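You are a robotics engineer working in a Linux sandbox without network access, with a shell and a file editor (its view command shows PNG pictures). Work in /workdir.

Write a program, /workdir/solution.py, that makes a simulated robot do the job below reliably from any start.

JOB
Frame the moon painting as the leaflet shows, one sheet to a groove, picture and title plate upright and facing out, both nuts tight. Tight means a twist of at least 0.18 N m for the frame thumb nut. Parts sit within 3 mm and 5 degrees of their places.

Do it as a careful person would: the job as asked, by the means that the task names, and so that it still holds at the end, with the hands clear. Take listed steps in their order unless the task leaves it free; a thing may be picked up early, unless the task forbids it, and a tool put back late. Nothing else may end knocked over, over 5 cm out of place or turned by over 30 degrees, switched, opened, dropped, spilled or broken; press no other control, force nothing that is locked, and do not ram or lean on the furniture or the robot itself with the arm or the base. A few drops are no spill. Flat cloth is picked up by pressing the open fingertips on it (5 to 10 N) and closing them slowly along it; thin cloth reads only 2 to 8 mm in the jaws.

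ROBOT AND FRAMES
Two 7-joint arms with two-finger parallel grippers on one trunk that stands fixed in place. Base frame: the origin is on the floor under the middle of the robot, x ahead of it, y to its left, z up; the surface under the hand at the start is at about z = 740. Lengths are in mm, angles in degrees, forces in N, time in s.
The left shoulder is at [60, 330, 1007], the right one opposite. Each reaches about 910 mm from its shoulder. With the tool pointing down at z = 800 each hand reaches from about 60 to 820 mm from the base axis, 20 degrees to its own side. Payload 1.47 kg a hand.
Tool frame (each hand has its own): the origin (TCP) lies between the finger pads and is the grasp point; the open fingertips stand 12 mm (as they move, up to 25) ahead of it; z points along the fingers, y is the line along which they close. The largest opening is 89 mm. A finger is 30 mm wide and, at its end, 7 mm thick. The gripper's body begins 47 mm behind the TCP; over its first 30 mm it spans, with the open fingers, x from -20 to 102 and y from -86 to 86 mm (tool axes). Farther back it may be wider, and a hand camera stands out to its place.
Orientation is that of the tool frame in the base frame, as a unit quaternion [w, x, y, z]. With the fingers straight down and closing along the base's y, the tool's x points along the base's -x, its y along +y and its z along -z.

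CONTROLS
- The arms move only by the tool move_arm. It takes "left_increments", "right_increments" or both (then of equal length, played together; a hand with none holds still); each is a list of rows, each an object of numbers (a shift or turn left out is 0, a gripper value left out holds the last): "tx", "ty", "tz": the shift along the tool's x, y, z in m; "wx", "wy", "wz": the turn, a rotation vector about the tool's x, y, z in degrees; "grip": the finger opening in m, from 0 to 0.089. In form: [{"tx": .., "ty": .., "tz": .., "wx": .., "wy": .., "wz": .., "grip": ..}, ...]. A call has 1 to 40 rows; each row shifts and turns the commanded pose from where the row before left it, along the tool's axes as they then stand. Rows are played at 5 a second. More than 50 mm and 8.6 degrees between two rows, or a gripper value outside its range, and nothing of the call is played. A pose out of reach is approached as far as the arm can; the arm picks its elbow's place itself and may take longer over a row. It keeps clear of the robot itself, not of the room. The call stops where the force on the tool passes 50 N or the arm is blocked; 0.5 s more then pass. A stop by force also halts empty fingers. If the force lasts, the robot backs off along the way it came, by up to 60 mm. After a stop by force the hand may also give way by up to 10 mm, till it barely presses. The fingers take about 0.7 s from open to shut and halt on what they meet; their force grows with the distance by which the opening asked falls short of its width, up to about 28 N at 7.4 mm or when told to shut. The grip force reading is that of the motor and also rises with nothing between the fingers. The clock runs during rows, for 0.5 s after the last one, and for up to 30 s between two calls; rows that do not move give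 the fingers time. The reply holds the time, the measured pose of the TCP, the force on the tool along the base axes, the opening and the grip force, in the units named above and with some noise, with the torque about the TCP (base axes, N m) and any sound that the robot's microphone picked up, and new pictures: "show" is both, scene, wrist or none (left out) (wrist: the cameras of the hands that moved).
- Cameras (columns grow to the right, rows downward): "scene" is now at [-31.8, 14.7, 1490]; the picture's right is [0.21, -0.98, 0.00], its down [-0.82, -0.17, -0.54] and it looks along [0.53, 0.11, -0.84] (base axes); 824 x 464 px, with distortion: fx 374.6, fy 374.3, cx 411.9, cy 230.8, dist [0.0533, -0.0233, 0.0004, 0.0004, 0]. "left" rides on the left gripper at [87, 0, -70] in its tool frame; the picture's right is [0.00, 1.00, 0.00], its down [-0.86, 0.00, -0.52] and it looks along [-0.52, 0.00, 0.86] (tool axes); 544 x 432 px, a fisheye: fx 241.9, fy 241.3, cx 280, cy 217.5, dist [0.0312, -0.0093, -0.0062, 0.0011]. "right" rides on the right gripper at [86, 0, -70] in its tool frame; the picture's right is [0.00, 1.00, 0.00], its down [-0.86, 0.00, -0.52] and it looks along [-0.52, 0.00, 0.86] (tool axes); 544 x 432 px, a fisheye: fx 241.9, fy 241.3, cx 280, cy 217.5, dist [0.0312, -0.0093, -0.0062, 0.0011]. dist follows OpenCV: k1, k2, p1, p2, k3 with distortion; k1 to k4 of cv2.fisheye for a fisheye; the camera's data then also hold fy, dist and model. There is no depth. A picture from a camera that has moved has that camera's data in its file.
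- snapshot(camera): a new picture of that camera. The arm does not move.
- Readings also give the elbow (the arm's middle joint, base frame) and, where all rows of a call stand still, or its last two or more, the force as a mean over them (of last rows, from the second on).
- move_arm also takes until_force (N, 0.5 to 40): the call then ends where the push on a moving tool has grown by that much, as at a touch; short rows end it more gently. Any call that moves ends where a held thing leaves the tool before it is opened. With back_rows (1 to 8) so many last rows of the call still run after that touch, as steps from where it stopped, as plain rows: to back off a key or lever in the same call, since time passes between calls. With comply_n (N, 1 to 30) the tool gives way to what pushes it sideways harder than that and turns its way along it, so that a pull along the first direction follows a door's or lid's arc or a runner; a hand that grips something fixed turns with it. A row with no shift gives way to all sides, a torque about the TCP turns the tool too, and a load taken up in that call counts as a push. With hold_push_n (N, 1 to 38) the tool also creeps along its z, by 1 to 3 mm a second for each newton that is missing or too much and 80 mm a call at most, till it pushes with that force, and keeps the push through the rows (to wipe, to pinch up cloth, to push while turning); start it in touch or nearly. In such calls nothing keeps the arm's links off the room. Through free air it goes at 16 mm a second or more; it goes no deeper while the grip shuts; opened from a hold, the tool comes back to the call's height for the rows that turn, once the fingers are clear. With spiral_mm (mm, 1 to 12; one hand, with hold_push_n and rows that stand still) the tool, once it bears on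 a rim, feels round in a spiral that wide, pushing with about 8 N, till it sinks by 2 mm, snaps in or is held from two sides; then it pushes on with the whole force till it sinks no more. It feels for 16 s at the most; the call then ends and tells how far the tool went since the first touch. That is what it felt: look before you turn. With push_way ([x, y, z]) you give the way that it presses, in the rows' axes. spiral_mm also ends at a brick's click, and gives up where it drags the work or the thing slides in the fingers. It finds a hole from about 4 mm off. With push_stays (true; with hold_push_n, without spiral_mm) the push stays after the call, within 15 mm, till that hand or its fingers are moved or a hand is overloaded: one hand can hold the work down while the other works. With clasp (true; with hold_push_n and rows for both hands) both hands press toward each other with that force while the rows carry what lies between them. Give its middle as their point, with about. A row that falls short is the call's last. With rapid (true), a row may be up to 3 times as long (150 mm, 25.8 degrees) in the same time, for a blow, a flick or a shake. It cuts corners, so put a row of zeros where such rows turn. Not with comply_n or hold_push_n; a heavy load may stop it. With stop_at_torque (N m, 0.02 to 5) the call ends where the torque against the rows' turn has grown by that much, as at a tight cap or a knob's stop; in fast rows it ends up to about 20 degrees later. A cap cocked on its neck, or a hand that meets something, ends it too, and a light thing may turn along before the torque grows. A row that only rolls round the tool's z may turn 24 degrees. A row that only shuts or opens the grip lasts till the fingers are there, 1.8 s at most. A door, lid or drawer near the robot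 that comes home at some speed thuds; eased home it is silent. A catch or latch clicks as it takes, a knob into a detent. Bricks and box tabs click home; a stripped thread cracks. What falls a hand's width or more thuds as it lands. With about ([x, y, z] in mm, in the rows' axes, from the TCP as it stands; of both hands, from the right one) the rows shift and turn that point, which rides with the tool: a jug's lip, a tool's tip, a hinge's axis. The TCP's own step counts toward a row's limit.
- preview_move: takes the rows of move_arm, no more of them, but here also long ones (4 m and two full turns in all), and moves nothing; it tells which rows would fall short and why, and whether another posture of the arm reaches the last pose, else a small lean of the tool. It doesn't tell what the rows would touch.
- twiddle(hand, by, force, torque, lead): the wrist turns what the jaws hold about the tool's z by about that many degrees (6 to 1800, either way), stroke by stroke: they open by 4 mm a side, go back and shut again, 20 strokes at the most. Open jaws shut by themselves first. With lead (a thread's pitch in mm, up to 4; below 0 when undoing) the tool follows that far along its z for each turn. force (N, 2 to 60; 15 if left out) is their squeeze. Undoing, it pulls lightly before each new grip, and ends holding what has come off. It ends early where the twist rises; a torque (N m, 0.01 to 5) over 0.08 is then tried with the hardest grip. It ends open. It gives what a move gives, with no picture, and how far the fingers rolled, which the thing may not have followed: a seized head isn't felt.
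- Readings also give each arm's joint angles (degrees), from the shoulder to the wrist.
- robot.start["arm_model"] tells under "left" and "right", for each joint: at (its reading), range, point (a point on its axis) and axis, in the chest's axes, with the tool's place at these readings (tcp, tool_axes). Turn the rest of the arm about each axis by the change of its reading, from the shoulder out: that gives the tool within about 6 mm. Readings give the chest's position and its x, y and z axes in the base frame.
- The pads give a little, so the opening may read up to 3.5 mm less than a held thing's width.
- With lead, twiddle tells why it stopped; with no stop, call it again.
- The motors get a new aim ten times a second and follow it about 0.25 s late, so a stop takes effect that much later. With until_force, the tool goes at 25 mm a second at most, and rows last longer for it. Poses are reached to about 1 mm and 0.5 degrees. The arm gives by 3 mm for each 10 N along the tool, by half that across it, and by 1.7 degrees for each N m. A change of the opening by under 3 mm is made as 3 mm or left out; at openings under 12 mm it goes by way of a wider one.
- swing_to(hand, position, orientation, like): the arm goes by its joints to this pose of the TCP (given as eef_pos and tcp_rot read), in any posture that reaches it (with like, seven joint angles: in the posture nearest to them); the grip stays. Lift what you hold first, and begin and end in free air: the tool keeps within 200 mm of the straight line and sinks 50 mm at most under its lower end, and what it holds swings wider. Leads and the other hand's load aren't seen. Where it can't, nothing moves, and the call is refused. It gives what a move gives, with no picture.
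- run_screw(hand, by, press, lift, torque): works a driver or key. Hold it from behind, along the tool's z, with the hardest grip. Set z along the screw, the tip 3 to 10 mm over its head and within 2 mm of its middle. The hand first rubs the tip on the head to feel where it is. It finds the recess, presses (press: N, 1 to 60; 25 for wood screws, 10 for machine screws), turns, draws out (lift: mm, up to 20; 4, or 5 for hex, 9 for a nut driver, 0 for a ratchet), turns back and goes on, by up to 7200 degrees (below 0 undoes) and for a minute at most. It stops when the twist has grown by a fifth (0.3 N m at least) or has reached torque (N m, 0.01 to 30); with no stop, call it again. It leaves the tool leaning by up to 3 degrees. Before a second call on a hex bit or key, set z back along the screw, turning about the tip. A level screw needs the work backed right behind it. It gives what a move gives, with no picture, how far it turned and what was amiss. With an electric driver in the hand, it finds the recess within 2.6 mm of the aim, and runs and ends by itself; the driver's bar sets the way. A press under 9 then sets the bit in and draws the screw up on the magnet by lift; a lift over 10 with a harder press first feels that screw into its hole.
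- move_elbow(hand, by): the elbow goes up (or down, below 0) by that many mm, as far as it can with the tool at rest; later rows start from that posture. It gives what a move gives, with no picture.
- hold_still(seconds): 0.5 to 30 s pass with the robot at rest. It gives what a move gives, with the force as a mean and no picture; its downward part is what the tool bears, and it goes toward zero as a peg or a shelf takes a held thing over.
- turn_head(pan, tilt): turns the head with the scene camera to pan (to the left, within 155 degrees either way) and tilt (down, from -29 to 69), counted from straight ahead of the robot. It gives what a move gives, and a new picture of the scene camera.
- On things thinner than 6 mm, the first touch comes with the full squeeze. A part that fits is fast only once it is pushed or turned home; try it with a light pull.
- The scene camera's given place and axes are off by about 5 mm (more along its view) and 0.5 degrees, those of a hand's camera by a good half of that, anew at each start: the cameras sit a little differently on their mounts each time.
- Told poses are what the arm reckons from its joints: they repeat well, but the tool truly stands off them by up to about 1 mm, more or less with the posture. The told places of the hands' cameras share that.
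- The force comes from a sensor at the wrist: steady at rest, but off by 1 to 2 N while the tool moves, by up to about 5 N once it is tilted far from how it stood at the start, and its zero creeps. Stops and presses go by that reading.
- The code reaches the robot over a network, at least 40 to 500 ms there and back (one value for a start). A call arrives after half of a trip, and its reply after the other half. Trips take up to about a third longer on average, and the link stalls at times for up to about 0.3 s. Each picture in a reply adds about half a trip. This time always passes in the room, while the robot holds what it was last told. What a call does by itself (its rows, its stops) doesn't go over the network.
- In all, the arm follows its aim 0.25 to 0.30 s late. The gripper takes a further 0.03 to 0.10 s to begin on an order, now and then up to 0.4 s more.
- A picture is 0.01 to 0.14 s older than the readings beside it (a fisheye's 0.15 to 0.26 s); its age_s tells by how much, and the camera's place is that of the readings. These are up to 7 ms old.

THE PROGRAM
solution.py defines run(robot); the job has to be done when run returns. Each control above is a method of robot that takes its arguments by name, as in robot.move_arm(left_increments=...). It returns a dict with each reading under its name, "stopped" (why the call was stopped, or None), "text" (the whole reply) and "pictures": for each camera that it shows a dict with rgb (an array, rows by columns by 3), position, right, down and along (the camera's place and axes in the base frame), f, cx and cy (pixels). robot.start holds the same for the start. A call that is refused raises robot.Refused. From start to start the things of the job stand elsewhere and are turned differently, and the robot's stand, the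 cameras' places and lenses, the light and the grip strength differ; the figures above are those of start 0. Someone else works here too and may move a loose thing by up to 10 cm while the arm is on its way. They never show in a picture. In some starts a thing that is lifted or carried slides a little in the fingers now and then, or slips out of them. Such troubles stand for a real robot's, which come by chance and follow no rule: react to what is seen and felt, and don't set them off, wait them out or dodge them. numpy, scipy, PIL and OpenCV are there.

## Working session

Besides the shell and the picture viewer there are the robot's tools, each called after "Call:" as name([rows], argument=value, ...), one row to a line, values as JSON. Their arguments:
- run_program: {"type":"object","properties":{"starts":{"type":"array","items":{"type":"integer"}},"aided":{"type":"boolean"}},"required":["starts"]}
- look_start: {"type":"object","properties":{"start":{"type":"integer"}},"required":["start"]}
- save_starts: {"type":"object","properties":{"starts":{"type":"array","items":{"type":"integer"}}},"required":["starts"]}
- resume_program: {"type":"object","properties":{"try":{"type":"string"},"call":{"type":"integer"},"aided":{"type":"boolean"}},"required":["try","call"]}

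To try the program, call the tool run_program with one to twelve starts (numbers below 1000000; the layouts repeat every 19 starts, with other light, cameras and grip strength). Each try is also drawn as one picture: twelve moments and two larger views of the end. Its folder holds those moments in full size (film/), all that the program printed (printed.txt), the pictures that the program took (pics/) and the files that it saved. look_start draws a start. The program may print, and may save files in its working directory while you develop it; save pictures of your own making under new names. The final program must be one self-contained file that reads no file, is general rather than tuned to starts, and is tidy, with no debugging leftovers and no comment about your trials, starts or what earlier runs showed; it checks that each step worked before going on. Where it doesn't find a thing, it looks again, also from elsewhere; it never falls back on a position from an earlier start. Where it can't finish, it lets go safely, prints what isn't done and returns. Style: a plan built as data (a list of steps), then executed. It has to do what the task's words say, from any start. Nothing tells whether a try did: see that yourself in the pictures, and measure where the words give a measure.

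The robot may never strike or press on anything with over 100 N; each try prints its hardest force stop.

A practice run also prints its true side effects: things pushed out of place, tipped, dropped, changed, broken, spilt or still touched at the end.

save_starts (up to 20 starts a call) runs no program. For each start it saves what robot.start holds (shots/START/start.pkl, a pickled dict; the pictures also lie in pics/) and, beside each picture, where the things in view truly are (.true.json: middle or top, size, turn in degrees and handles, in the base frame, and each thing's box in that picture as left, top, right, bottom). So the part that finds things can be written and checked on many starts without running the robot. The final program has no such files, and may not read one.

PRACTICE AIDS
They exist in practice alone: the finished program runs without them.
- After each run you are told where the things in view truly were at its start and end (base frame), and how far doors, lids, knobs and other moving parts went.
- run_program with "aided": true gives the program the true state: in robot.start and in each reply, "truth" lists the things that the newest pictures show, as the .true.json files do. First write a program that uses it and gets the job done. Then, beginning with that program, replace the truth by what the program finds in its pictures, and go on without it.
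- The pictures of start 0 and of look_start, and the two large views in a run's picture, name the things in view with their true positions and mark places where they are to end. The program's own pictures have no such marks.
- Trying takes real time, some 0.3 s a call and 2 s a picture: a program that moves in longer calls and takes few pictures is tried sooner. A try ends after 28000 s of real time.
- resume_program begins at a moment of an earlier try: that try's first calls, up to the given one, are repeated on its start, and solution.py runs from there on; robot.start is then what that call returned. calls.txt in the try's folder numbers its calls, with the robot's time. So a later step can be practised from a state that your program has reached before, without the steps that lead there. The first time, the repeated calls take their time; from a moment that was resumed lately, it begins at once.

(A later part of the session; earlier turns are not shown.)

```bash
cd /workdir; cat src/55_grasps.py src/60_scene.py
```

```text
# ---------------------------------------------------------------- ways to hold the parts

STANDOFF = 65.0                     # the TCP's height over a part when the hand stops to look at it


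class Grasp:
    """The tool's pose T in a part's frame, the part's width there and the opening to come with.

    The fingers go to the entry pose and close on a span; these differ from T and the width where the part
    swings round once it is lifted. A grasp that feels lowers its fingertips to the ground before it closes.
    """

    def __init__(self, T, width, opening, cost, entry=None, span=None, feels=False):
        self.T, self.width, self.opening, self.cost, self.feels = T, width, opening, cost, feels
        self.entry, self.span = T if entry is None else entry, span or width


def grasps(shape, widths, heights, pitches, bites, gaps=(12, 5)):
    """All grasps across the widths (by yaw) whose fingertips pass a point of the shape's axis by a bite.

    Of the heights, bites and gaps the first are the best.
    """
    found, ranked = [], (enumerate(options) for options in (heights, bites, gaps))
    for (yaw, width), pitch, (i, height), (j, bite), (k, gap) in itertools.product(widths.items(), pitches, *ranked):
        T = pointing_down(0, 0, height, yaw, pitch) @ shift(z=bite - tip_reach(width))
        if clearance([T], GRIPPER_BODY, [shape])[0] > 6:
            cost = 0.7 * i + 0.7 * j + k + 1.5 * (width < max(widths.values()))
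            found.append(Grasp(T, width, width + 2 * gap, cost))
    return found


def sheet_grasps():
    """Grasps on a sheet's faces at any edge or corner. A lying sheet is met at a slant, one finger under it."""
    found = []
    for quarter, slant, yaw in itertools.product(range(4), range(-60, 61, 10), (90, 270)):
        half_width, half_height = SHEET.half[1:][::(-1) ** quarter]
        spots = [(share * (half_width - 16), 0, (12, 8)) for share in (0, 0.5, -0.5, 1, -1)]
        for along, slope, bites in [*spots, (half_width, 45, (20, 14))]:
            edge = turn(X, 90 * quarter) @ shift(0, along, half_height) @ turn(X, -slope) @ pointing_down(0, 0, 0, yaw)
            for rank, bite in enumerate(bites):
                thickness = 2 / np.cos(np.radians(slant))
                span = thickness + bite * np.tan(np.radians(abs(slant)))
                opening = span + (10 if slant else 24)
                aside = np.sign(slant) * ((opening - thickness) / 2 - 2)
                entry = edge @ turn(X, slant) @ shift(0, aside, bite - tip_reach(opening))
                cost = 1.5 * rank + (slant / 25) ** 2 + abs(slant) / 20 + abs(along) / 60
                found.append(Grasp(edge @ shift(z=bite - tip_reach(2)), 2, opening, cost, entry, span))
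    return found


def plate_grasps():
    """Grasps on the plate's ends from all round, and those that pinch it off the ground."""
    ends = {0: 60, 180: 60}
    found = [Grasp(grasp.T @ shift(x), 60, grasp.opening, grasp.cost + abs(x) / 4)
             for grasp in grasps(PLATE, ends, (0,), range(-180, 180, 5), (4, 1), (7,)) for x in (0, 3, -3)]
    return found + [Grasp(grasp.T, 60, grasp.opening, 2.5, grasp.T @ shift(z=-4), feels=True)
                    for grasp in grasps(PLATE, ends, (0,), (90, -90), (1,), (5,))]


def side_grasps(steepest):
    return grasps(SIDE, {0: 36, 180: 36, 90: 25, 270: 25}, (34, 16, -2), range(-steepest, steepest + 1, 15), (8, 0))


def nut_grasps(steepest):
    widths = dict.fromkeys(range(0, 360, 15), 26)
    return grasps(NUT, widths, (0,), range(-steepest, steepest + 1, 15), (4.5, 1.5, -1.5), (10, 5))


# The grasps in which a part can be fitted, and those in which it can be moved about.
FITTING = {SIDE: side_grasps(45),
           SHEET: grasps(SHEET, {90: 2, 270: 2}, (52.5,), range(-30, 31, 10), (12,), (13,)),
           RAIL: grasps(RAIL, {90: 40, 270: 40}, (0,), range(-20, 21, 10), (4.5, 2, 0)),
           NUT: nut_grasps(30),
           PLATE: grasps(PLATE, {0: 60}, (18.8,), (30, 35), (15,), (10,))}
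MOVING = {SIDE: side_grasps(120), SHEET: sheet_grasps(), RAIL: FITTING[RAIL], NUT: nut_grasps(45), PLATE: plate_grasps()}


def backed_off(T, by):
    """The tool, or each of them, drawn back upward in the plane of its fingers."""
    T = T.copy()
    T[..., :3, 3] += unit(Z - T[..., 2:3, 1] * T[..., :3, 1]) * np.asarray(by)[..., None]
    return T


class Move:
    """A part to be taken by a hand in a grasp and put at a goal, after hovering over it."""

    def __init__(self, part, hand, grasp, goal, hover):
        self.part, self.hand, self.grasp, self.goal, self.hover = part, hand, grasp, goal, hover

    @property
    def pick(self):
        return self.part.gripped_pose @ self.grasp.entry

    @property
    def standoff(self):
        """How far above the grasp the hand stops to look at the part."""
        return highest(self.part.shape, self.part.pose) - self.pick[2, 3] + STANDOFF

    @property
    def lift(self):
        """How far the hand has to rise for the part to hang free."""
        shape = self.part.shape
        return 30 + max(lowest(shape, self.part.pose) - lowest(shape, self.pick @ inverse(self.grasp.T)), 0)

    @property
    def stops(self):
        end = self.goal @ self.grasp.T
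        return [backed_off(self.pick, self.standoff), self.pick, raised(self.pick, self.lift), raised(end, self.hover), end]


# ---------------------------------------------------------------- what is where

class Missed(Trouble):
    """A part is not where it was thought to be."""

    def __init__(self, part, how='is not where it was'):
        super().__init__(f'the {part.name} {how}')
        self.part = part


class Part:
    def __init__(self, name, shape, T):
        self.name, self.shape, self.pose = name, shape, T
        self.left_at = T            # where a hand last had it
        self.seat = None            # its pose on the foot, once it is fitted
        self.stand = None           # the stand in which a sheet or the plate waits
        self.sure = True            # whether it has been seen well enough to be taken
        self.tight = False

    @property
    def box(self):
        return self.shape.at(self.pose)

    @property
    def gripped_pose(self):
        """Its pose once the fingers close. What leans in a stand is set straight by them."""
        return straightened(self.shape, self.pose) if self.stand else self.pose

    @property
    def ready(self):
        """Whether it may be fitted as it is. A sheet or the plate has to stand upright first."""
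        return self.shape not in STANDS or tilt(self.pose) < 20


LOOSE = (('rail', RAIL, walnut, 1, Box((-200, -440, 0), (200, 440, 20))),
         ('side', SIDE, walnut, 2, Box((-200, -440, 0), (300, 440, 62))),
         ('nut', NUT, brass, 2, Box((-200, -440, -8), (200, 440, 40))),
         ('plate', PLATE, brass, 1, Box((-200, -440, -12), (200, 440, 44))))
# What shows which way up a part is, and how much of that is enough.
SIGNS = {'painting': (sky, 0.2), 'plate': (lettering, 0.03)}


class Scene:
    """The poses of the board, the leaflet, the foot and the parts."""

    def __init__(self, board):
        self.board, self.foot, self.leaflet = board, board @ FOOT_ON_BOARD, None
        self.slots = {stand: board @ stand.T for stands in STANDS.values() for stand in stands}
        self.parts, self.lost = [], []

    def lose(self, part):
        """Strike a part off until it is found again."""
        self.parts.remove(part)
        part.seat, part.stand, part.sure, part.tight = None, None, False, False
        if part.shape is SHEET:
            self.lost.append(part)

    def free(self, name):
        return [part for part in self.parts if part.name == name and part.seat is None]

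    def fitted(self, seat):
        """The part that sits on this seat, or None."""
        return next((part for part in self.parts if part.seat is not None and offset(part.seat, seat) < 2
                     and abs((part.seat - seat)[2, 3]) < 7), None)

    def move_foot(self, T):
        self.foot = T
        for part in self.parts:
            if part.seat is not None:
                part.pose = T @ part.seat

    def grounds(self):
        return [BOARD.at(self.board), Box((-600, -1000, -200), (600, 1000, BOARD.low[2]), self.board)]

    def behind_leaflet(self):
        return [] if self.leaflet is None else [Box(LEAFLET.low, LEAFLET.high + 60 * X, self.leaflet @ LEAFLET.T)]

    def things(self, but=None):
        """Boxes round all that stands on the board."""
        return ([box.at(self.board) for box in FIXTURES] + [box.at(self.foot) for box in (FOOT, *RODS)]
                + [part.box for part in self.parts if part is not but])

    def blockers(self, but=None):
        """Boxes round what may hide a part."""
        return [BOARD.at(self.board)] + self.things(but)

    def obstacles(self, but=None):
        standing = [part.box.grown(4) for part in self.parts if part is not but and part.shape is SHEET and part.seat is None]
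        return self.things(but) + standing + self.behind_leaflet()

    def airspace(self):
        """The room over the board in which a loose part may turn up."""
        return [Box(BOARD.low, BOARD.high + 108 * Z, self.board)]

    # Finding the sheets and the plate

    def locate_stand(self, stand, views, hiding):
        """Correct the pose of a stand's slot by the views."""
        blockers = self.things()[len(FIXTURES):] + hiding
        T, fit = locate(stand.edges, self.slots[stand], views, blockers, (2, 2, 0.5, 0.1, 0.1, 0.3), (5, 3, 2, 2))
        if fit.support > 0.5 and fit.count > 30:
            self.slots[stand] = T

    def set_in(self, stand, shape, T):
        """The pose next to T in which a flat thing stands straight in a stand."""
        local = inverse(self.slots[stand]) @ T
        axes = local[:3, :3].round()
        return self.slots[stand] @ pose(axes, (0, local[1, 3], np.abs(axes[2]) @ shape.half))

    def stand_of(self, shape, T):
        """The stand in which a thing at this pose stands, or None."""
        for stand in STANDS.get(shape, ()):
            slot = self.slots[stand]
            if abs(T[:3, 0] @ slot[:3, 0]) > 0.96 and np.abs(T[:3, :3].T @ slot[:3, 1]).max() > 0.998:
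                off = (straightened(shape, T) - self.set_in(stand, shape, T))[:3, 3]
                if offset(T, slot) < 25 and np.hypot(*off[:2]) < 4.5 and abs(off[2]) < 3:
                    return stand
        return None

    def find_standing(self, views, overview):
        """Enter the sheets and the plate, which wait in their stands."""
        edges = BOARD.edges + FOOT.edges.at(inverse(self.board) @ self.foot)
        seen, _ = locate(edges, self.board, [overview], [], (5, 5, 5, 0.3, 0.3, 0.5), (9, 6, 4, 3, 2))
        for shape, stands in STANDS.items():
            faces = [seen @ raised(stand.T, shape.high[2]) for stand in stands]
            names = sheet_names(overview, faces, seen) if shape is SHEET else ['plate']
            for name, face, stand in zip(names, faces, stands):
                part = Part(name, shape, raised(self.slots[stand], shape.high[2]))
                part.stand = stand
                part.sure = name not in SIGNS or name == 'painting' and sky(overview, face, seen) > SIGNS[name][1]
                self.parts.append(part)
        for part in self.parts:
            near = nearest_views(views, part.pose, 8)
            self.locate_stand(part.stand, near, [])
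            part.pose, _ = self.in_stand(part, near)

    def in_stand(self, part, views):
        """The pose of a sheet or the plate that leans in its stand, and the support."""
        straight = self.set_in(part.stand, part.shape, part.pose)
        base = level(*straight[:2, 3], lowest(part.shape, straight), heading(self.board[:3, 0]))
        fits = [locate(part.shape.edges, base @ turn(Y, leaning) @ inverse(base) @ straight, views, self.blockers(part),
                       (0.8, 2, 0.7, 0.1, 3, 0.5), pivot=base) for leaning in (-4.5, 0, 4.5)]
        T, fit = max(fits, key=lambda entry: entry[1].support)
        return T, fit.support

    def find_flat(self, part, views, scatters=()):
        """Look for a sheet or the plate near its pose, and as far as the scatters go. True if it is found."""
        shape, floor, best = part.shape, self.board[2, 3], 0.62
        tall = [box for box in self.things(part) if box.middle[2, 3] > floor + 20]
        search, found = OutlineSearch(views, self.board, tall + self.behind_leaflet()), None
        stood = [raised(self.slots[stand], shape.high[2]) for stand in STANDS[shape] if offset(self.slots[stand], part.pose) < 40]
        for rough in search.guesses(shape, [part.pose, *stood], floor, scatters):
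            T, fit = locate(shape.edges, rough, views, self.blockers(part), (3, 3, 3, 4, 4, 4), (4, 3, 2, 2))
            merit = fit.support * fit.count / (fit.count + 20)
            known = any(distance(T, other.pose) < 5 for other in self.parts if other is not part)
            if merit > best and not known and floor + BOARD.low[2] - 3 < lowest(shape, T) < floor + ROD_TOP:
                best, found = merit, T
        if found is not None:
            part.pose, part.stand = found, self.stand_of(shape, found)
        return found is not None

    def find_lost(self, views):
        """Enter the sheets that have fallen. Gives the names of those not found."""
        for part in list(self.lost):
            part.pose = part.left_at
            near = nearest_views(views, levelled(part.pose, self.board[2, 3]), len(views) // 2)
            if self.find_flat(part, near, (25, 25, 40, 40, 60, 60, 90, 90, 130, 130)):
                self.lost.remove(part)
                self.parts.append(part)
        return [part.name for part in self.lost]

    def orient_flat(self, part, views):
        """Turn a flat part's frame so that its face is at -x and its top at +z. Plain sheets go any way."""
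        if part.name in SIGNS:
            part.pose = face_up(part.pose, *SIGNS[part.name], views, self.blockers(part), self.board)
        else:
            part.pose = part.pose @ turn(X, 180 * (part.pose[2, 2] < 0))
            part.pose = part.pose @ turn(Z, 180 * (part.pose[:3, 0] @ self.board[:3, 0] < 0))

    # Finding the other parts

    def find_loose(self, views):
        """Enter the parts that are found by their colour and not yet fitted. Gives the names of those not found."""
        missing = []
        self.parts = [part for part in self.parts if part.seat is not None or part.stand or part.shape is SHEET]
        for name, shape, colour, count, region in LOOSE:
            for _ in range(count - sum(part.name == name for part in self.parts)):
                found = self.find_coloured(name, shape, colour, views, region.at(self.board))
                if found is None:
                    missing.append(name)
                    break
                self.parts.append(found)
        for part in self.parts:
            if part.seat is None and not part.stand and part.shape is not SHEET:
                self.orient(part, views)
                on_board = BOARD.at(self.board).gap(part.pose[:3, 3] - (part.shape.high[2] + 5) * Z) < -2
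                part.sure &= tilt(part.pose) < 3 and on_board and part.shape is not PLATE
        return missing

    def find_coloured(self, name, shape, colour, views, region):
        """A part in the region that has the shape and the colour, and is not yet entered. None if there is none."""
        known = [box.grown(2) for box in self.things()]
        if colour is brass:
            del known[:len(FIXTURES) + 1]       # the stands and the foot are not of that colour, and may bear the part
        search, best, found = Search(views, colour, self.board, known, self.behind_leaflet()), 0.95, None
        for contrast, rough in itertools.islice(search.rough_poses(shape, region), 8):
            if contrast > 0.2:
                T, support = pin_down(shape, rough, nearest_views(views, rough, 6), self.blockers(), self.board)
                merit = support + search.contrast(shape, T[None], 2.5)[0]
                if merit > best:
                    best, found = merit, Part(name, shape, T)
                if merit > 1.2 and support > 0.75:
                    break
        return found

    def orient(self, part, views, like=None):
        """Turn a part's frame to where its features are: a face, grooves, or a top like that of an earlier pose."""
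        if part.shape in STANDS:
            self.orient_flat(part, views)
        elif part.shape is not NUT:
            top, outward = part.pose[:3, 2], part.pose[:3, 3] - self.board[:3, 3]
            upward = like[:3, 2] if like is not None and part.shape is SIDE else Z if abs(top[2]) > 0.2 else outward
            part.pose = part.pose @ turn(X, 180 * (top @ upward < 0))
        if part.shape is SIDE:
            ahead, behind = (ribbing(views, part.pose, face, self.blockers(part)) for face in (1, -1))
            part.sure = ahead is not None or behind is not None
            if (0.04 if ahead is None else ahead) < (0.04 if behind is None else behind):
                part.pose = part.pose @ turn(Z, 180)

    def find_near(self, part, views):
        """Look for a part near its pose, and see which way up it is. True if it is found."""
        before = part.pose
        found = part.shape in STANDS and self.find_flat(part, views)
        if not found and part.shape is not SHEET:
            colour = next(colour for name, _, colour, _, _ in LOOSE if name == part.name)
            self.parts.remove(part)
            seen = self.find_coloured(part.name, part.shape, colour, views, centred(70, 70, 40).at(shift(*before[:3, 3])))
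            T, support = (seen.pose, 1) if seen else pin_down(part.shape, before, views, self.blockers(), self.board)
            self.parts.append(part)
            if found := support > 0.65:
                part.pose, part.stand = T, self.stand_of(part.shape, T)
        if found:
            self.orient(part, views, before)
        return found

    # The frame

    def track_foot(self, views, hiding=(), search=False):
        """Correct the foot's pose by the views. True if they show it.

        hiding are boxes round what a hand puts in the way. With search it is also looked for farther off.
        """
        fitted = [part for part in self.parts if part.seat is not None]
        edges = sum((RAIL.edges.at(part.seat) for part in fitted if part.shape is RAIL), FRAME_EDGES)
        start = levelled(self.foot, self.board[2, 3])

        def fit_from(T, stages):
            for reaches in stages:
                blockers = [part.shape.at(raised(T @ part.seat, -1.5)) for part in fitted] + list(hiding)
                T, fit = locate(edges, T, views, blockers, (3, 3, 0.5, 0.1, 0.1, 2), reaches)
            return fit.support - 5 / max(fit.count, 1), T

        support, T = fit_from(start, [(5, 3, 2, 2)])
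        if support < 0.82:
            pivot = pose(None, views[0].tool[:3, 3])
            turned = [fit_from(pivot @ turn(Z, yaw) @ inverse(pivot) @ T, [(5, 3, 2, 2)]) for yaw in (2, -2, 4, -4)]
            support, T = max([(support + 0.03, T), *turned], key=lambda entry: entry[0])
        if support < 0.45 and search:
            places = grid(np.arange(-100, 101, 10), np.arange(-100, 101, 10), [0], np.arange(-30, 31, 10))
            poses = start @ [level(*where) for where in places.reshape(-1, 4)]
            rough = Search(views, walnut, self.board, hiding).climb(FOOT, poses, vec(5, 5, 0, 0, 0, 3), 8)[1]
            support, T = fit_from(rough, [(12, 8, 5, 3), (5, 3, 2, 2)])
        if support > 0.45:
            self.move_foot(T)
        return support > 0.45

    def shows_seated(self, part, views):
        """Whether the views show a fitted part on its seat."""
        self.track_foot(views, search=len(views) > 1)
        T, fit = locate(part.shape.edges, part.pose, views, self.blockers(part), (2, 2, 2, 1, 1, 1))
        return fit.support > (0.3 if part.shape is SHEET else 0.42) and distance(T, part.pose) < 3.5
```

```bash
cd /workdir; cat src/70_job.py
```

```text
# ---------------------------------------------------------------- the worker

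# Poses over the board from which the left hand looks at it: x, y, z, yaw, pitch. The right hand's are mirrored.
SURVEY = ((-30, 270, 270, 70, 0), (110, 240, 280, 165, 0), (10, 120, 240, 265, 0), (-70, 60, 250, 180, -20),
          (-70, -10, 260, 95, 20), (110, -10, 280, 30, 0))
# How a part may have slid in the fingers: along the tool's x, downward, and about the tool's y.
SLIDES = ((0, 0, 0), (0, 5, 0), (0, 10, 0), (0, 15, 0), (5, 0, 0), (-5, 0, 0),
          *((0, down, by) for down in (0, 6, 12) for by in (6, -6, 12, -12)))
# How far off a held part may be: along and about the tool's axes. A sheet is seen edge on.
LOOSENESS = {SHEET: (0.01, 1.5, 0.01, 0.4, 0.01, 0.4), PLATE: (2, 0.3, 1.5, 0.2, 1.5, 0.2)}
# How a part may be put down: ready to be fitted at best, else in a posture on the way there.
POSTURES = {SIDE: ([np.eye(4)], [turn(Y, 90) @ turn(Z, yaw) for yaw in range(0, 360, 90)]),
            RAIL: ([np.eye(4)], [turn(X, 180)]),
            NUT: ([np.eye(4)], *([turn(Y, leaning) @ turn(Z, yaw) for yaw in range(0, 360, 45)] for leaning in (30, 90)))}


class Worker:
    """Finds the parts, takes them and puts them down."""

    def __init__(self, robot):
        self.robot, self.hands = robot, [Hand(robot, 'left'), Hand(robot, 'right')]
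        self.scene = None
        self.move, self.held = None, None       # the move in hand, and its part's pose in the tool's frame
        self.refuge = None                      # where that part can be put if the move comes to nothing
        self.failures = []                      # the hands and their poses with which a part could not be taken

    # Getting about

    def load(self, hand):
        return [self.move.part.shape.at(self.held)] if self.held is not None and self.move.hand is hand else []

    def other(self, hand):
        return self.hands[hand is self.hands[0]]

    def bulk(self, hand):
        """Boxes round a hand and what it holds."""
        return [box.at(hand.pose) for box in gripper_boxes(hand.opening) + self.load(hand)]

    def travel(self, hand, goal):
        """Bring a hand to a pose, the other one out of its way. False if there is no way."""
        self.park(self.other(hand))
        return self.go(hand, goal)

    def go(self, hand, goal):
        if self.scene is None:
            return hand.travel(goal, [Box((-2000, -2000, 0), (2000, 2000, TABLE_HEIGHT + 180))])
        obstacles = self.scene.obstacles(None if self.held is None else self.move.part) + self.scene.grounds()
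        return hand.travel(goal, obstacles + self.bulk(self.other(hand)), self.scene.airspace(), self.load(hand))

    def park(self, hand):
        if distance(hand.pose, hand.rest) > 30 and not self.go(hand, hand.rest):
            hand.rise(raised(hand.aim, max(hand.rest[2, 3] - hand.pose[2, 3], 0)))
            hand.swing_to_rest()
        elif hand.wound_up:
            hand.swing_to_rest()

    def withdraw(self, hand):
        """Take an empty hand up and out of whatever it has been at."""
        rise = self.scene.board[2, 3] + 230 - hand.pose[2, 3]
        if rise > 0:
            if hand.opening > 0.8 and hand.reading('grip_force') > 5:
                hand.grip(min(hand.opening + 14, 89))
            hand.rise(backed_off(hand.aim, rise))

    # Looking

    def look_round(self, board, change=0.0):
        """Views of the board from both hands' cameras. With a change they are taken from other places."""
        views = []
        for hand in self.hands:
            for x, y, z, yaw, pitch in SURVEY:
                goal = board @ pointing_down(x - change, y * hand.sign, z + change, (yaw + change) * hand.sign, pitch)
                if self.travel(hand, hand.within_reach(goal)):
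                    if hand.opening < 80:
                        hand.grip(89)
                    views.append(hand.look())
        return views

    def survey(self):
        """Find the board and all that is on it."""
        for hand in self.hands:
            self.park(hand)
        for pan, tilt_down in ((12, 54), (-15, 54), (40, 54), (12, 40)):
            overview = View(self.robot.turn_head(pan=pan, tilt=tilt_down)['pictures']['scene'])
            board = find_board([overview])
            if board is not None:
                views = self.look_round(board)
                board, foot, support = calibrate(views, find_board([overview, *views]))
                if support > 0.65:
                    break
        else:
            raise Trouble('the board with the foot is not to be seen')
        self.scene = Scene(board)
        self.scene.move_foot(foot)
        self.scene.leaflet = find_leaflet([overview, *views], board)
        self.scene.find_standing(views, overview)
        self.find_parts(views)

    def find_parts(self, views):
        """Find what is not yet fitted, with more views from elsewhere while something is missing."""
        for change in (25, 50, None):
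            if not self.scene.find_lost(views) + self.scene.find_loose(views) or not change:
                break
            views = views + self.look_round(self.scene.board, change)

    def look_at(self, part):
        """Views of a part from close by and from four sides."""
        views, flat = [], part.shape in STANDS
        x, y, top = *part.pose[:2, 3], highest(part.shape, part.pose)
        for yaw in heading(part.pose[:3, int(abs(part.pose[2, 0]) > 0.7)]) + vec(0, 180, 90, 270):
            poses = np.array([pointing_down(x, y, top + height, yaw, pitch) @ shift(x=back) for height in (60, 100, 140)
                              for pitch in (0, 20, -20) for back in (0, -60, 50)[:2 + flat]])
            sights = (poses @ self.hands[0].mount.told)[:, :3, 3] - part.pose[:3, 3]
            extra = np.array([distance(T, part.pose) / 40 for T in poses]) - 6 * flat * np.abs(unit(sights) @ part.pose[:3, 0])
            extra[clearance(poses, gripper_boxes(89), self.scene.obstacles()) < 20] = np.inf
            costs = np.array([hand.effort(poses) + extra for hand in self.hands])
            for number, n in zip(*np.unravel_index(np.argsort(costs, axis=None)[:4], costs.shape)):
                if costs[number, n] < np.inf and self.travel(self.hands[number], poses[n]):
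                    self.hands[number].grip(89)
                    views.append(self.hands[number].look())
                    break
        if not views:
            raise Trouble(f'the {part.name} cannot be looked at')
        return views

    def inspect(self, part):
        """Find a part's exact pose and which way up it is."""
        if not self.scene.find_near(part, self.look_at(part)):
            raise Missed(part)
        part.sure = True

    def confirm(self, part, hand):
        """Make sure that a part is on its seat: by the hand that is over it, else from all sides."""
        if not (self.scene.shows_seated(part, [hand.look()]) or self.scene.shows_seated(part, self.look_at(part))):
            raise Missed(part, 'is not on its seat')

    def sight(self, part, views):
        """Correct the pose of a part that is about to be taken."""
        if part.stand:
            T, support = self.scene.in_stand(part, views)
        else:
            spread = (3, 3, 0.7, 0.1, 0.1, 4) if tilt(part.pose) < 3 else (1.5, 1.5, 1.5, 2, 2, 2)
            reaches = (5, 3, 2, 2) if part.shape in STANDS else (10, 7, 4, 3, 2, 2)
            T, fit = locate(part.shape.edges, part.pose, views[-1:], self.scene.blockers(part), spread, reaches)
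            support = fit.support * (fit.count >= 15)
            if part.shape is NUT:
                T = at_height(T, part.pose[2, 3], views[-1].eye)
        if support < (0.3 if part.shape in STANDS else 0.5):
            raise Missed(part)
        part.pose = T

    def sight_held(self, view):
        """Correct the held part's pose in the fingers."""
        tool, shape = view.tool, self.move.part.shape
        pivot, hiding = tool @ shift(z=15), self.scene.blockers(self.move.part)
        spread, best = LOOSENESS.get(shape, (2, 1, 1.5, 0.2, 1.5, 0.2)), (0.0, None)
        for x, down, by in SLIDES[:1] if shape in (SHEET, NUT) else SLIDES:
            start = raised(pivot @ nudge((x, 0, 0, 0, by, 0)) @ inverse(pivot) @ tool @ self.held, -down)
            T, fit = locate(shape.edges, start, [view], hiding, spread, (10, 7, 4, 3, 2, 2), pivot)
            if fit.support > best[0] + 0.08:
                best = (fit.support, T)
            if best[0] > 0.72:
                break
        support, T = best
        if support > 0.4:
            self.held = inverse(tool) @ (at_height(T, (tool @ self.held)[2, 3], view.eye) if shape is NUT else T)

    # Choosing how to take a part

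    def room(self, tools, part, opening, heights):
        """For each pose, the gripper's least gap to other things up to a height over it; none if it meets the ground."""
        boxes, obstacles = gripper_boxes(opening), self.scene.obstacles(part)
        room = 30.0 * (clearance(tools, boxes, self.scene.grounds(), 2.0) > 1.2)
        for share in np.linspace(0, 1, 6):
            if (still := room > 0).any():
                gaps = clearance(backed_off(tools, share * heights)[still], boxes, obstacles, 15.0)
                room[still] = np.minimum(room[still], gaps)
        return room

    def pick_costs(self, part, poses, grasp):
        """For each hand, what it costs to grip the part so at each of these poses; infinite where it cannot."""
        tools = poses @ grasp.entry
        if tools[:, 2, 2].min() > -0.45:
            return np.full((2, len(poses)), np.inf)
        standoffs = highest(part.shape, poses) + STANDOFF - tools[:, 2, 3]
        costs = np.array([np.maximum(hand.effort(tools), hand.effort(backed_off(tools, standoffs))) for hand in self.hands])
        if (within := costs.min(0) < np.inf).any():
            room = self.room(tools[within], part, grasp.opening, standoffs[within])
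            costs[:, within] += np.where(room > 3, 4 * ramp(room, 12, 3), np.inf)
        return costs + grasp.cost + 3 * np.abs(tools[:, 2, 1])

    def choose(self, parts, grasps, goals, hover, release=0.0, goal_costs=0.0):
        """The easiest move of one of the parts to one of the goals. None if there is none."""
        for hand in self.hands:
            if hand.wound_up:
                self.park(hand)
        options = []
        for part, grasp in itertools.product(parts, grasps if len(goals) else ()):
            for hand, cost in zip(self.hands, self.pick_costs(part, part.gripped_pose[None], grasp)[:, 0]):
                if cost < np.inf:
                    pick, ends = part.gripped_pose @ grasp.entry, goals @ grasp.T
                    cost += sum(3 for other, T in self.failures if other is hand and distance(T, pick) < 15 and angle(T, pick) < 12)
                    costs = cost + goal_costs + np.maximum(hand.effort(ends), hand.effort(raised(ends, hover)))
                    options += [(costs[n], Move(part, hand, grasp, goals[n], hover))
                                for n in np.argsort(costs)[:12] if costs[n] < np.inf]
        options.sort(key=lambda option: option[0])
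        clear = (move for _, move in options
                 if self.room(raised(move.goal @ move.grasp.T, release)[None], move.part, move.grasp.width + 14, 60) > 4)
        for move in itertools.islice(clear, 40):
            self.park(self.other(move.hand))
            if move.hand.can_visit(move.stops):
                return move
        return None

    # Taking and letting go

    def take(self, move):
        """Grip the part and lift it."""
        part, hand, grasp = move.part, move.hand, move.grasp
        self.move = move
        self.failures.append((hand, move.pick))
        self.approach(move)
        off = step_of(inverse(hand.pose) @ move.pick)
        if grasp.feels and hand.touch(raised(hand.aim, -8), 2, 1):
            hand.follow([raised(hand.aim, 1)])
        hand.grip(0)
        least = grasp.width - min(3.5, grasp.width / 2)
        if not least < hand.opening < grasp.span + 2.5:
            raise Missed(part, 'did not come between the fingers')
        self.failures.pop()
        hand.least_opening = least / 2
        self.held = nudge(off * (1, 0, 1, 0, 1, 0)) @ inverse(grasp.T) @ shift(z=0.8 * (part.shape is NUT))
        self.refuge = move.goal if part.shape in STANDS and not part.stand else hand.pose @ self.held
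        lift, part.stand = move.lift, None
        hand.move(raised(hand.aim, lift), 8)

    def approach(self, move):
        """Bring the open fingers round the part, looking at it on the way."""
        part, hand, grasp, views = move.part, move.hand, move.grasp, []
        if abs(hand.opening - grasp.opening) > 3 and hand.pose[2, 3] > self.scene.board[2, 3] + 200:
            hand.grip(grasp.opening)
        for aside in (-60, 0) if part.shape is SHEET and part.stand else (0,):
            over = shift(*aside * self.scene.board[:3, 0]) @ backed_off(move.pick, move.standoff)
            if not self.travel(hand, hand.within_reach(over, 5)):
                raise Trouble(f'there is no way to the {part.name}')
            if abs(hand.opening - grasp.opening) > 3:
                hand.grip(grasp.opening)
            views.append(hand.look())
        self.sight(part, views)
        hand.settle(backed_off(move.pick, move.standoff - 25))
        if hand.touch(move.pick, 5, 4) and distance(hand.pose, move.pick) > 3:
            raise Missed(part, 'is not free to be gripped')
        if part.shape is not SHEET:
            self.sight(part, [hand.look()])
        if distance(hand.pose, move.pick) > 5:
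            raise Missed(part, 'has moved')
        if distance(hand.pose, move.pick) > 1.5:
            hand.touch(move.pick, 5)

    def carry(self, goal):
        if not self.travel(self.move.hand, goal @ inverse(self.held)):
            raise Trouble(f'there is no way to carry the {self.move.part.name}')

    def part_with(self):
        """Note that the held part is held no more."""
        part = self.move.part
        part.pose = part.left_at = self.move.hand.pose @ self.held
        self.held = None

    def let_go(self):
        """Open the fingers and draw them up, clear of the part."""
        hand, part = self.move.hand, self.move.part
        self.part_with()
        hand.grip(min(self.move.grasp.width + (12 if part.shape is SHEET else 14), 89))
        hand.rise(backed_off(hand.aim, highest(part.shape, part.pose) - hand.pose[2, 3] + 60))

    def put_down(self, goal):
        """Put the held part down at a goal other than its seat."""
        scene, hand, part = self.scene, self.move.hand, self.move.part
        stand = scene.stand_of(part.shape, goal)
        self.carry(raised(goal, 30))
        view = hand.look()
        self.sight_held(view)
        if stand:
            scene.locate_stand(stand, [view], [box.at(hand.pose) for box in self.load(hand)])
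            self.slot_in(stand, scene.set_in(stand, part.shape, goal))
        else:
            hand.settle(raised(goal, 12) @ inverse(self.held))
            hand.touch(raised(hand.aim, -18), 3, 2)
        part.sure = False
        self.let_go()

    def slot_in(self, stand, goal):
        """Set the held sheet or plate on a stand's blocks, and rub it over them until it has sunk into the slot."""
        hand, across = self.move.hand, self.scene.slots[stand][:3, 0]
        hand.settle(shift(*3.5 * across) @ raised(goal, stand.depth + 14) @ inverse(self.held))
        force = np.clip(hand.wrench[2] + 2.5, 1, 8)
        hand.touch(raised(hand.aim, -stand.depth - 22), 3, 1.5)
        top = hand.pose[2, 3]
        for slide in [-0.8] * 10 + [0.8] * 12:
            sunk = top - hand.pose[2, 3]
            if sunk > stand.depth - 2:
                break
            self.rub(force, slide * (sunk < 1.5) * across, 0.7)

    def rub(self, force, slide, yaw):
        """Press the held part down while it is slid along, and turned to and fro by the yaw."""
        hand = self.move.hand
        middle = pose(None, (hand.aim @ self.held)[:3, 3])
        turns = [middle @ turn(Z, yaw * way) @ inverse(middle) for way in (0, 1, 1, -1, -1, 0)]
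        hand.press(force, [shift(*slide) @ T @ hand.aim for T in turns])

    # Setting right a part that cannot be fitted as it is

    def resting_goals(self, part, postures):
        """Goals on free spots of the board in each of the postures and any yaw, and their costs."""
        scene, goals, rooms = self.scene, [], []
        spots = place(scene.board, grid(np.arange(-130, 131, 20), np.arange(-370, 371, 20), [0]).reshape(-1, 3))
        for posture, yaw in itertools.product(postures, range(0, 360, 30)):
            poses = np.tile(level(0, 0, -lowest(part.shape, posture), yaw) @ posture, (len(spots), 1, 1))
            corners = place(poses[0], part.shape.outline.points) + spots[:, None]
            poses[:, :3, 3] += spots
            room = clearance(poses, [part.shape], scene.obstacles(part), 70.0)
            room *= (np.abs(BOARD.at(scene.board).local(corners))[..., :2] < BOARD.high[:2] - 8).all((1, 2))
            for _ in range(6):
                if room.max() > 15:
                    goals.append(poses[room.argmax()])
                    rooms.append(room.max())
                    room[np.linalg.norm(spots - spots[room.argmax()], axis=1) < 70] = 0
        goals = np.reshape(goals, (-1, 4, 4))
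        rested = np.array([laid_flat(part.shape, T, scene.board) for T in goals]).reshape(-1, 4, 4)
        onward = [self.pick_costs(part, rested, grasp).min(0) for grasp in FITTING[part.shape] if grasp.cost < 2.3]
        return goals, 2 * ramp(np.array(rooms), 70, 15) + np.min(onward, axis=0)

    def stowing_goals(self, part, turns):
        """Goals for a sheet or the plate from which that many quarter turns are left to do, and their costs."""
        scene, shape, goals = self.scene, part.shape, []
        if shape is PLATE and turns == 1:
            tops = [scene.board @ box.middle @ shift(z=box.half[2] + 1) for stand in SHEET_STANDS for box in stand.boxes]
            goals = [top @ turn(Z, yaw) @ turn(Y, face) for top in tops for yaw in range(0, 360, 90) for face in (90, -90)]
        elif turns < 2 or part.name in SIGNS:
            rolls = {90 * turns, -90 * turns % 360} | (set() if part.name in SIGNS else {90 * turns + 180})
            goals = [scene.set_in(stand, shape, scene.slots[stand] @ turn(Z, yaw) @ turn(X, roll))
                     for stand in STANDS[shape] for yaw in (0, 180) for roll in rolls]
        goals = np.reshape(goals, (-1, 4, 4))
        goals = goals[clearance(raised(goals, 15), [shape], scene.obstacles(part)) > 2] if len(goals) else goals
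        return goals, 3.0 * (part.name in SIGNS) * (goals[:, :3, 0] @ scene.board[:3, 0] < -0.5)

    def set_right(self, part):
        """Move a part: to where it is ready to be fitted if that can be done, else nearer to that."""
        if part.shape in STANDS:
            choices = (self.stowing_goals(part, turns) for turns in range(3))
        else:
            choices = (self.resting_goals(part, postures) for postures in POSTURES[part.shape])
        for goals, costs in choices:
            if move := self.choose([part], MOVING[part.shape], goals, 30, goal_costs=costs):
                self.take(move)
                self.put_down(move.goal)
                return
        raise Missed(part, 'cannot be taken where it is')

    # Mishaps

    def take_note(self, trouble):
        """Strike off the part that a trouble shows to be gone."""
        if isinstance(trouble, Slipped) and self.held is not None:
            self.part_with()
            self.scene.lose(self.move.part)
        elif isinstance(trouble, Missed):
            self.scene.lose(trouble.part)

    def put_back(self):
        """Put down what is still held: in its refuge, or else on whatever is under it."""
        try:
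            self.put_down(self.refuge)
        except Trouble as trouble:
            if isinstance(trouble, Slipped) or self.held is None:
                raise
            self.move.hand.touch(raised(self.move.hand.aim, -400), 3, 5)
            self.move.part.sure = False
            self.let_go()

    def recover(self):
        """After a mishap: empty the hands, get them out and look for everything anew."""
        if self.held is not None:
            self.put_back()
        for hand in self.hands:
            self.withdraw(hand)
        views = self.look_round(self.scene.board)
        self.scene.track_foot(views, search=True)
        self.find_parts(views)

    def finish(self):
        """Put down what is still held, and take the hands away."""
        actions = [self.put_back] * (self.held is not None) + [functools.partial(self.park, hand) for hand in self.hands]
        for action in actions:
            try:
                action()
            except Trouble as trouble:
                self.take_note(trouble)
                print(f'While clearing the hands: {trouble}.')
```

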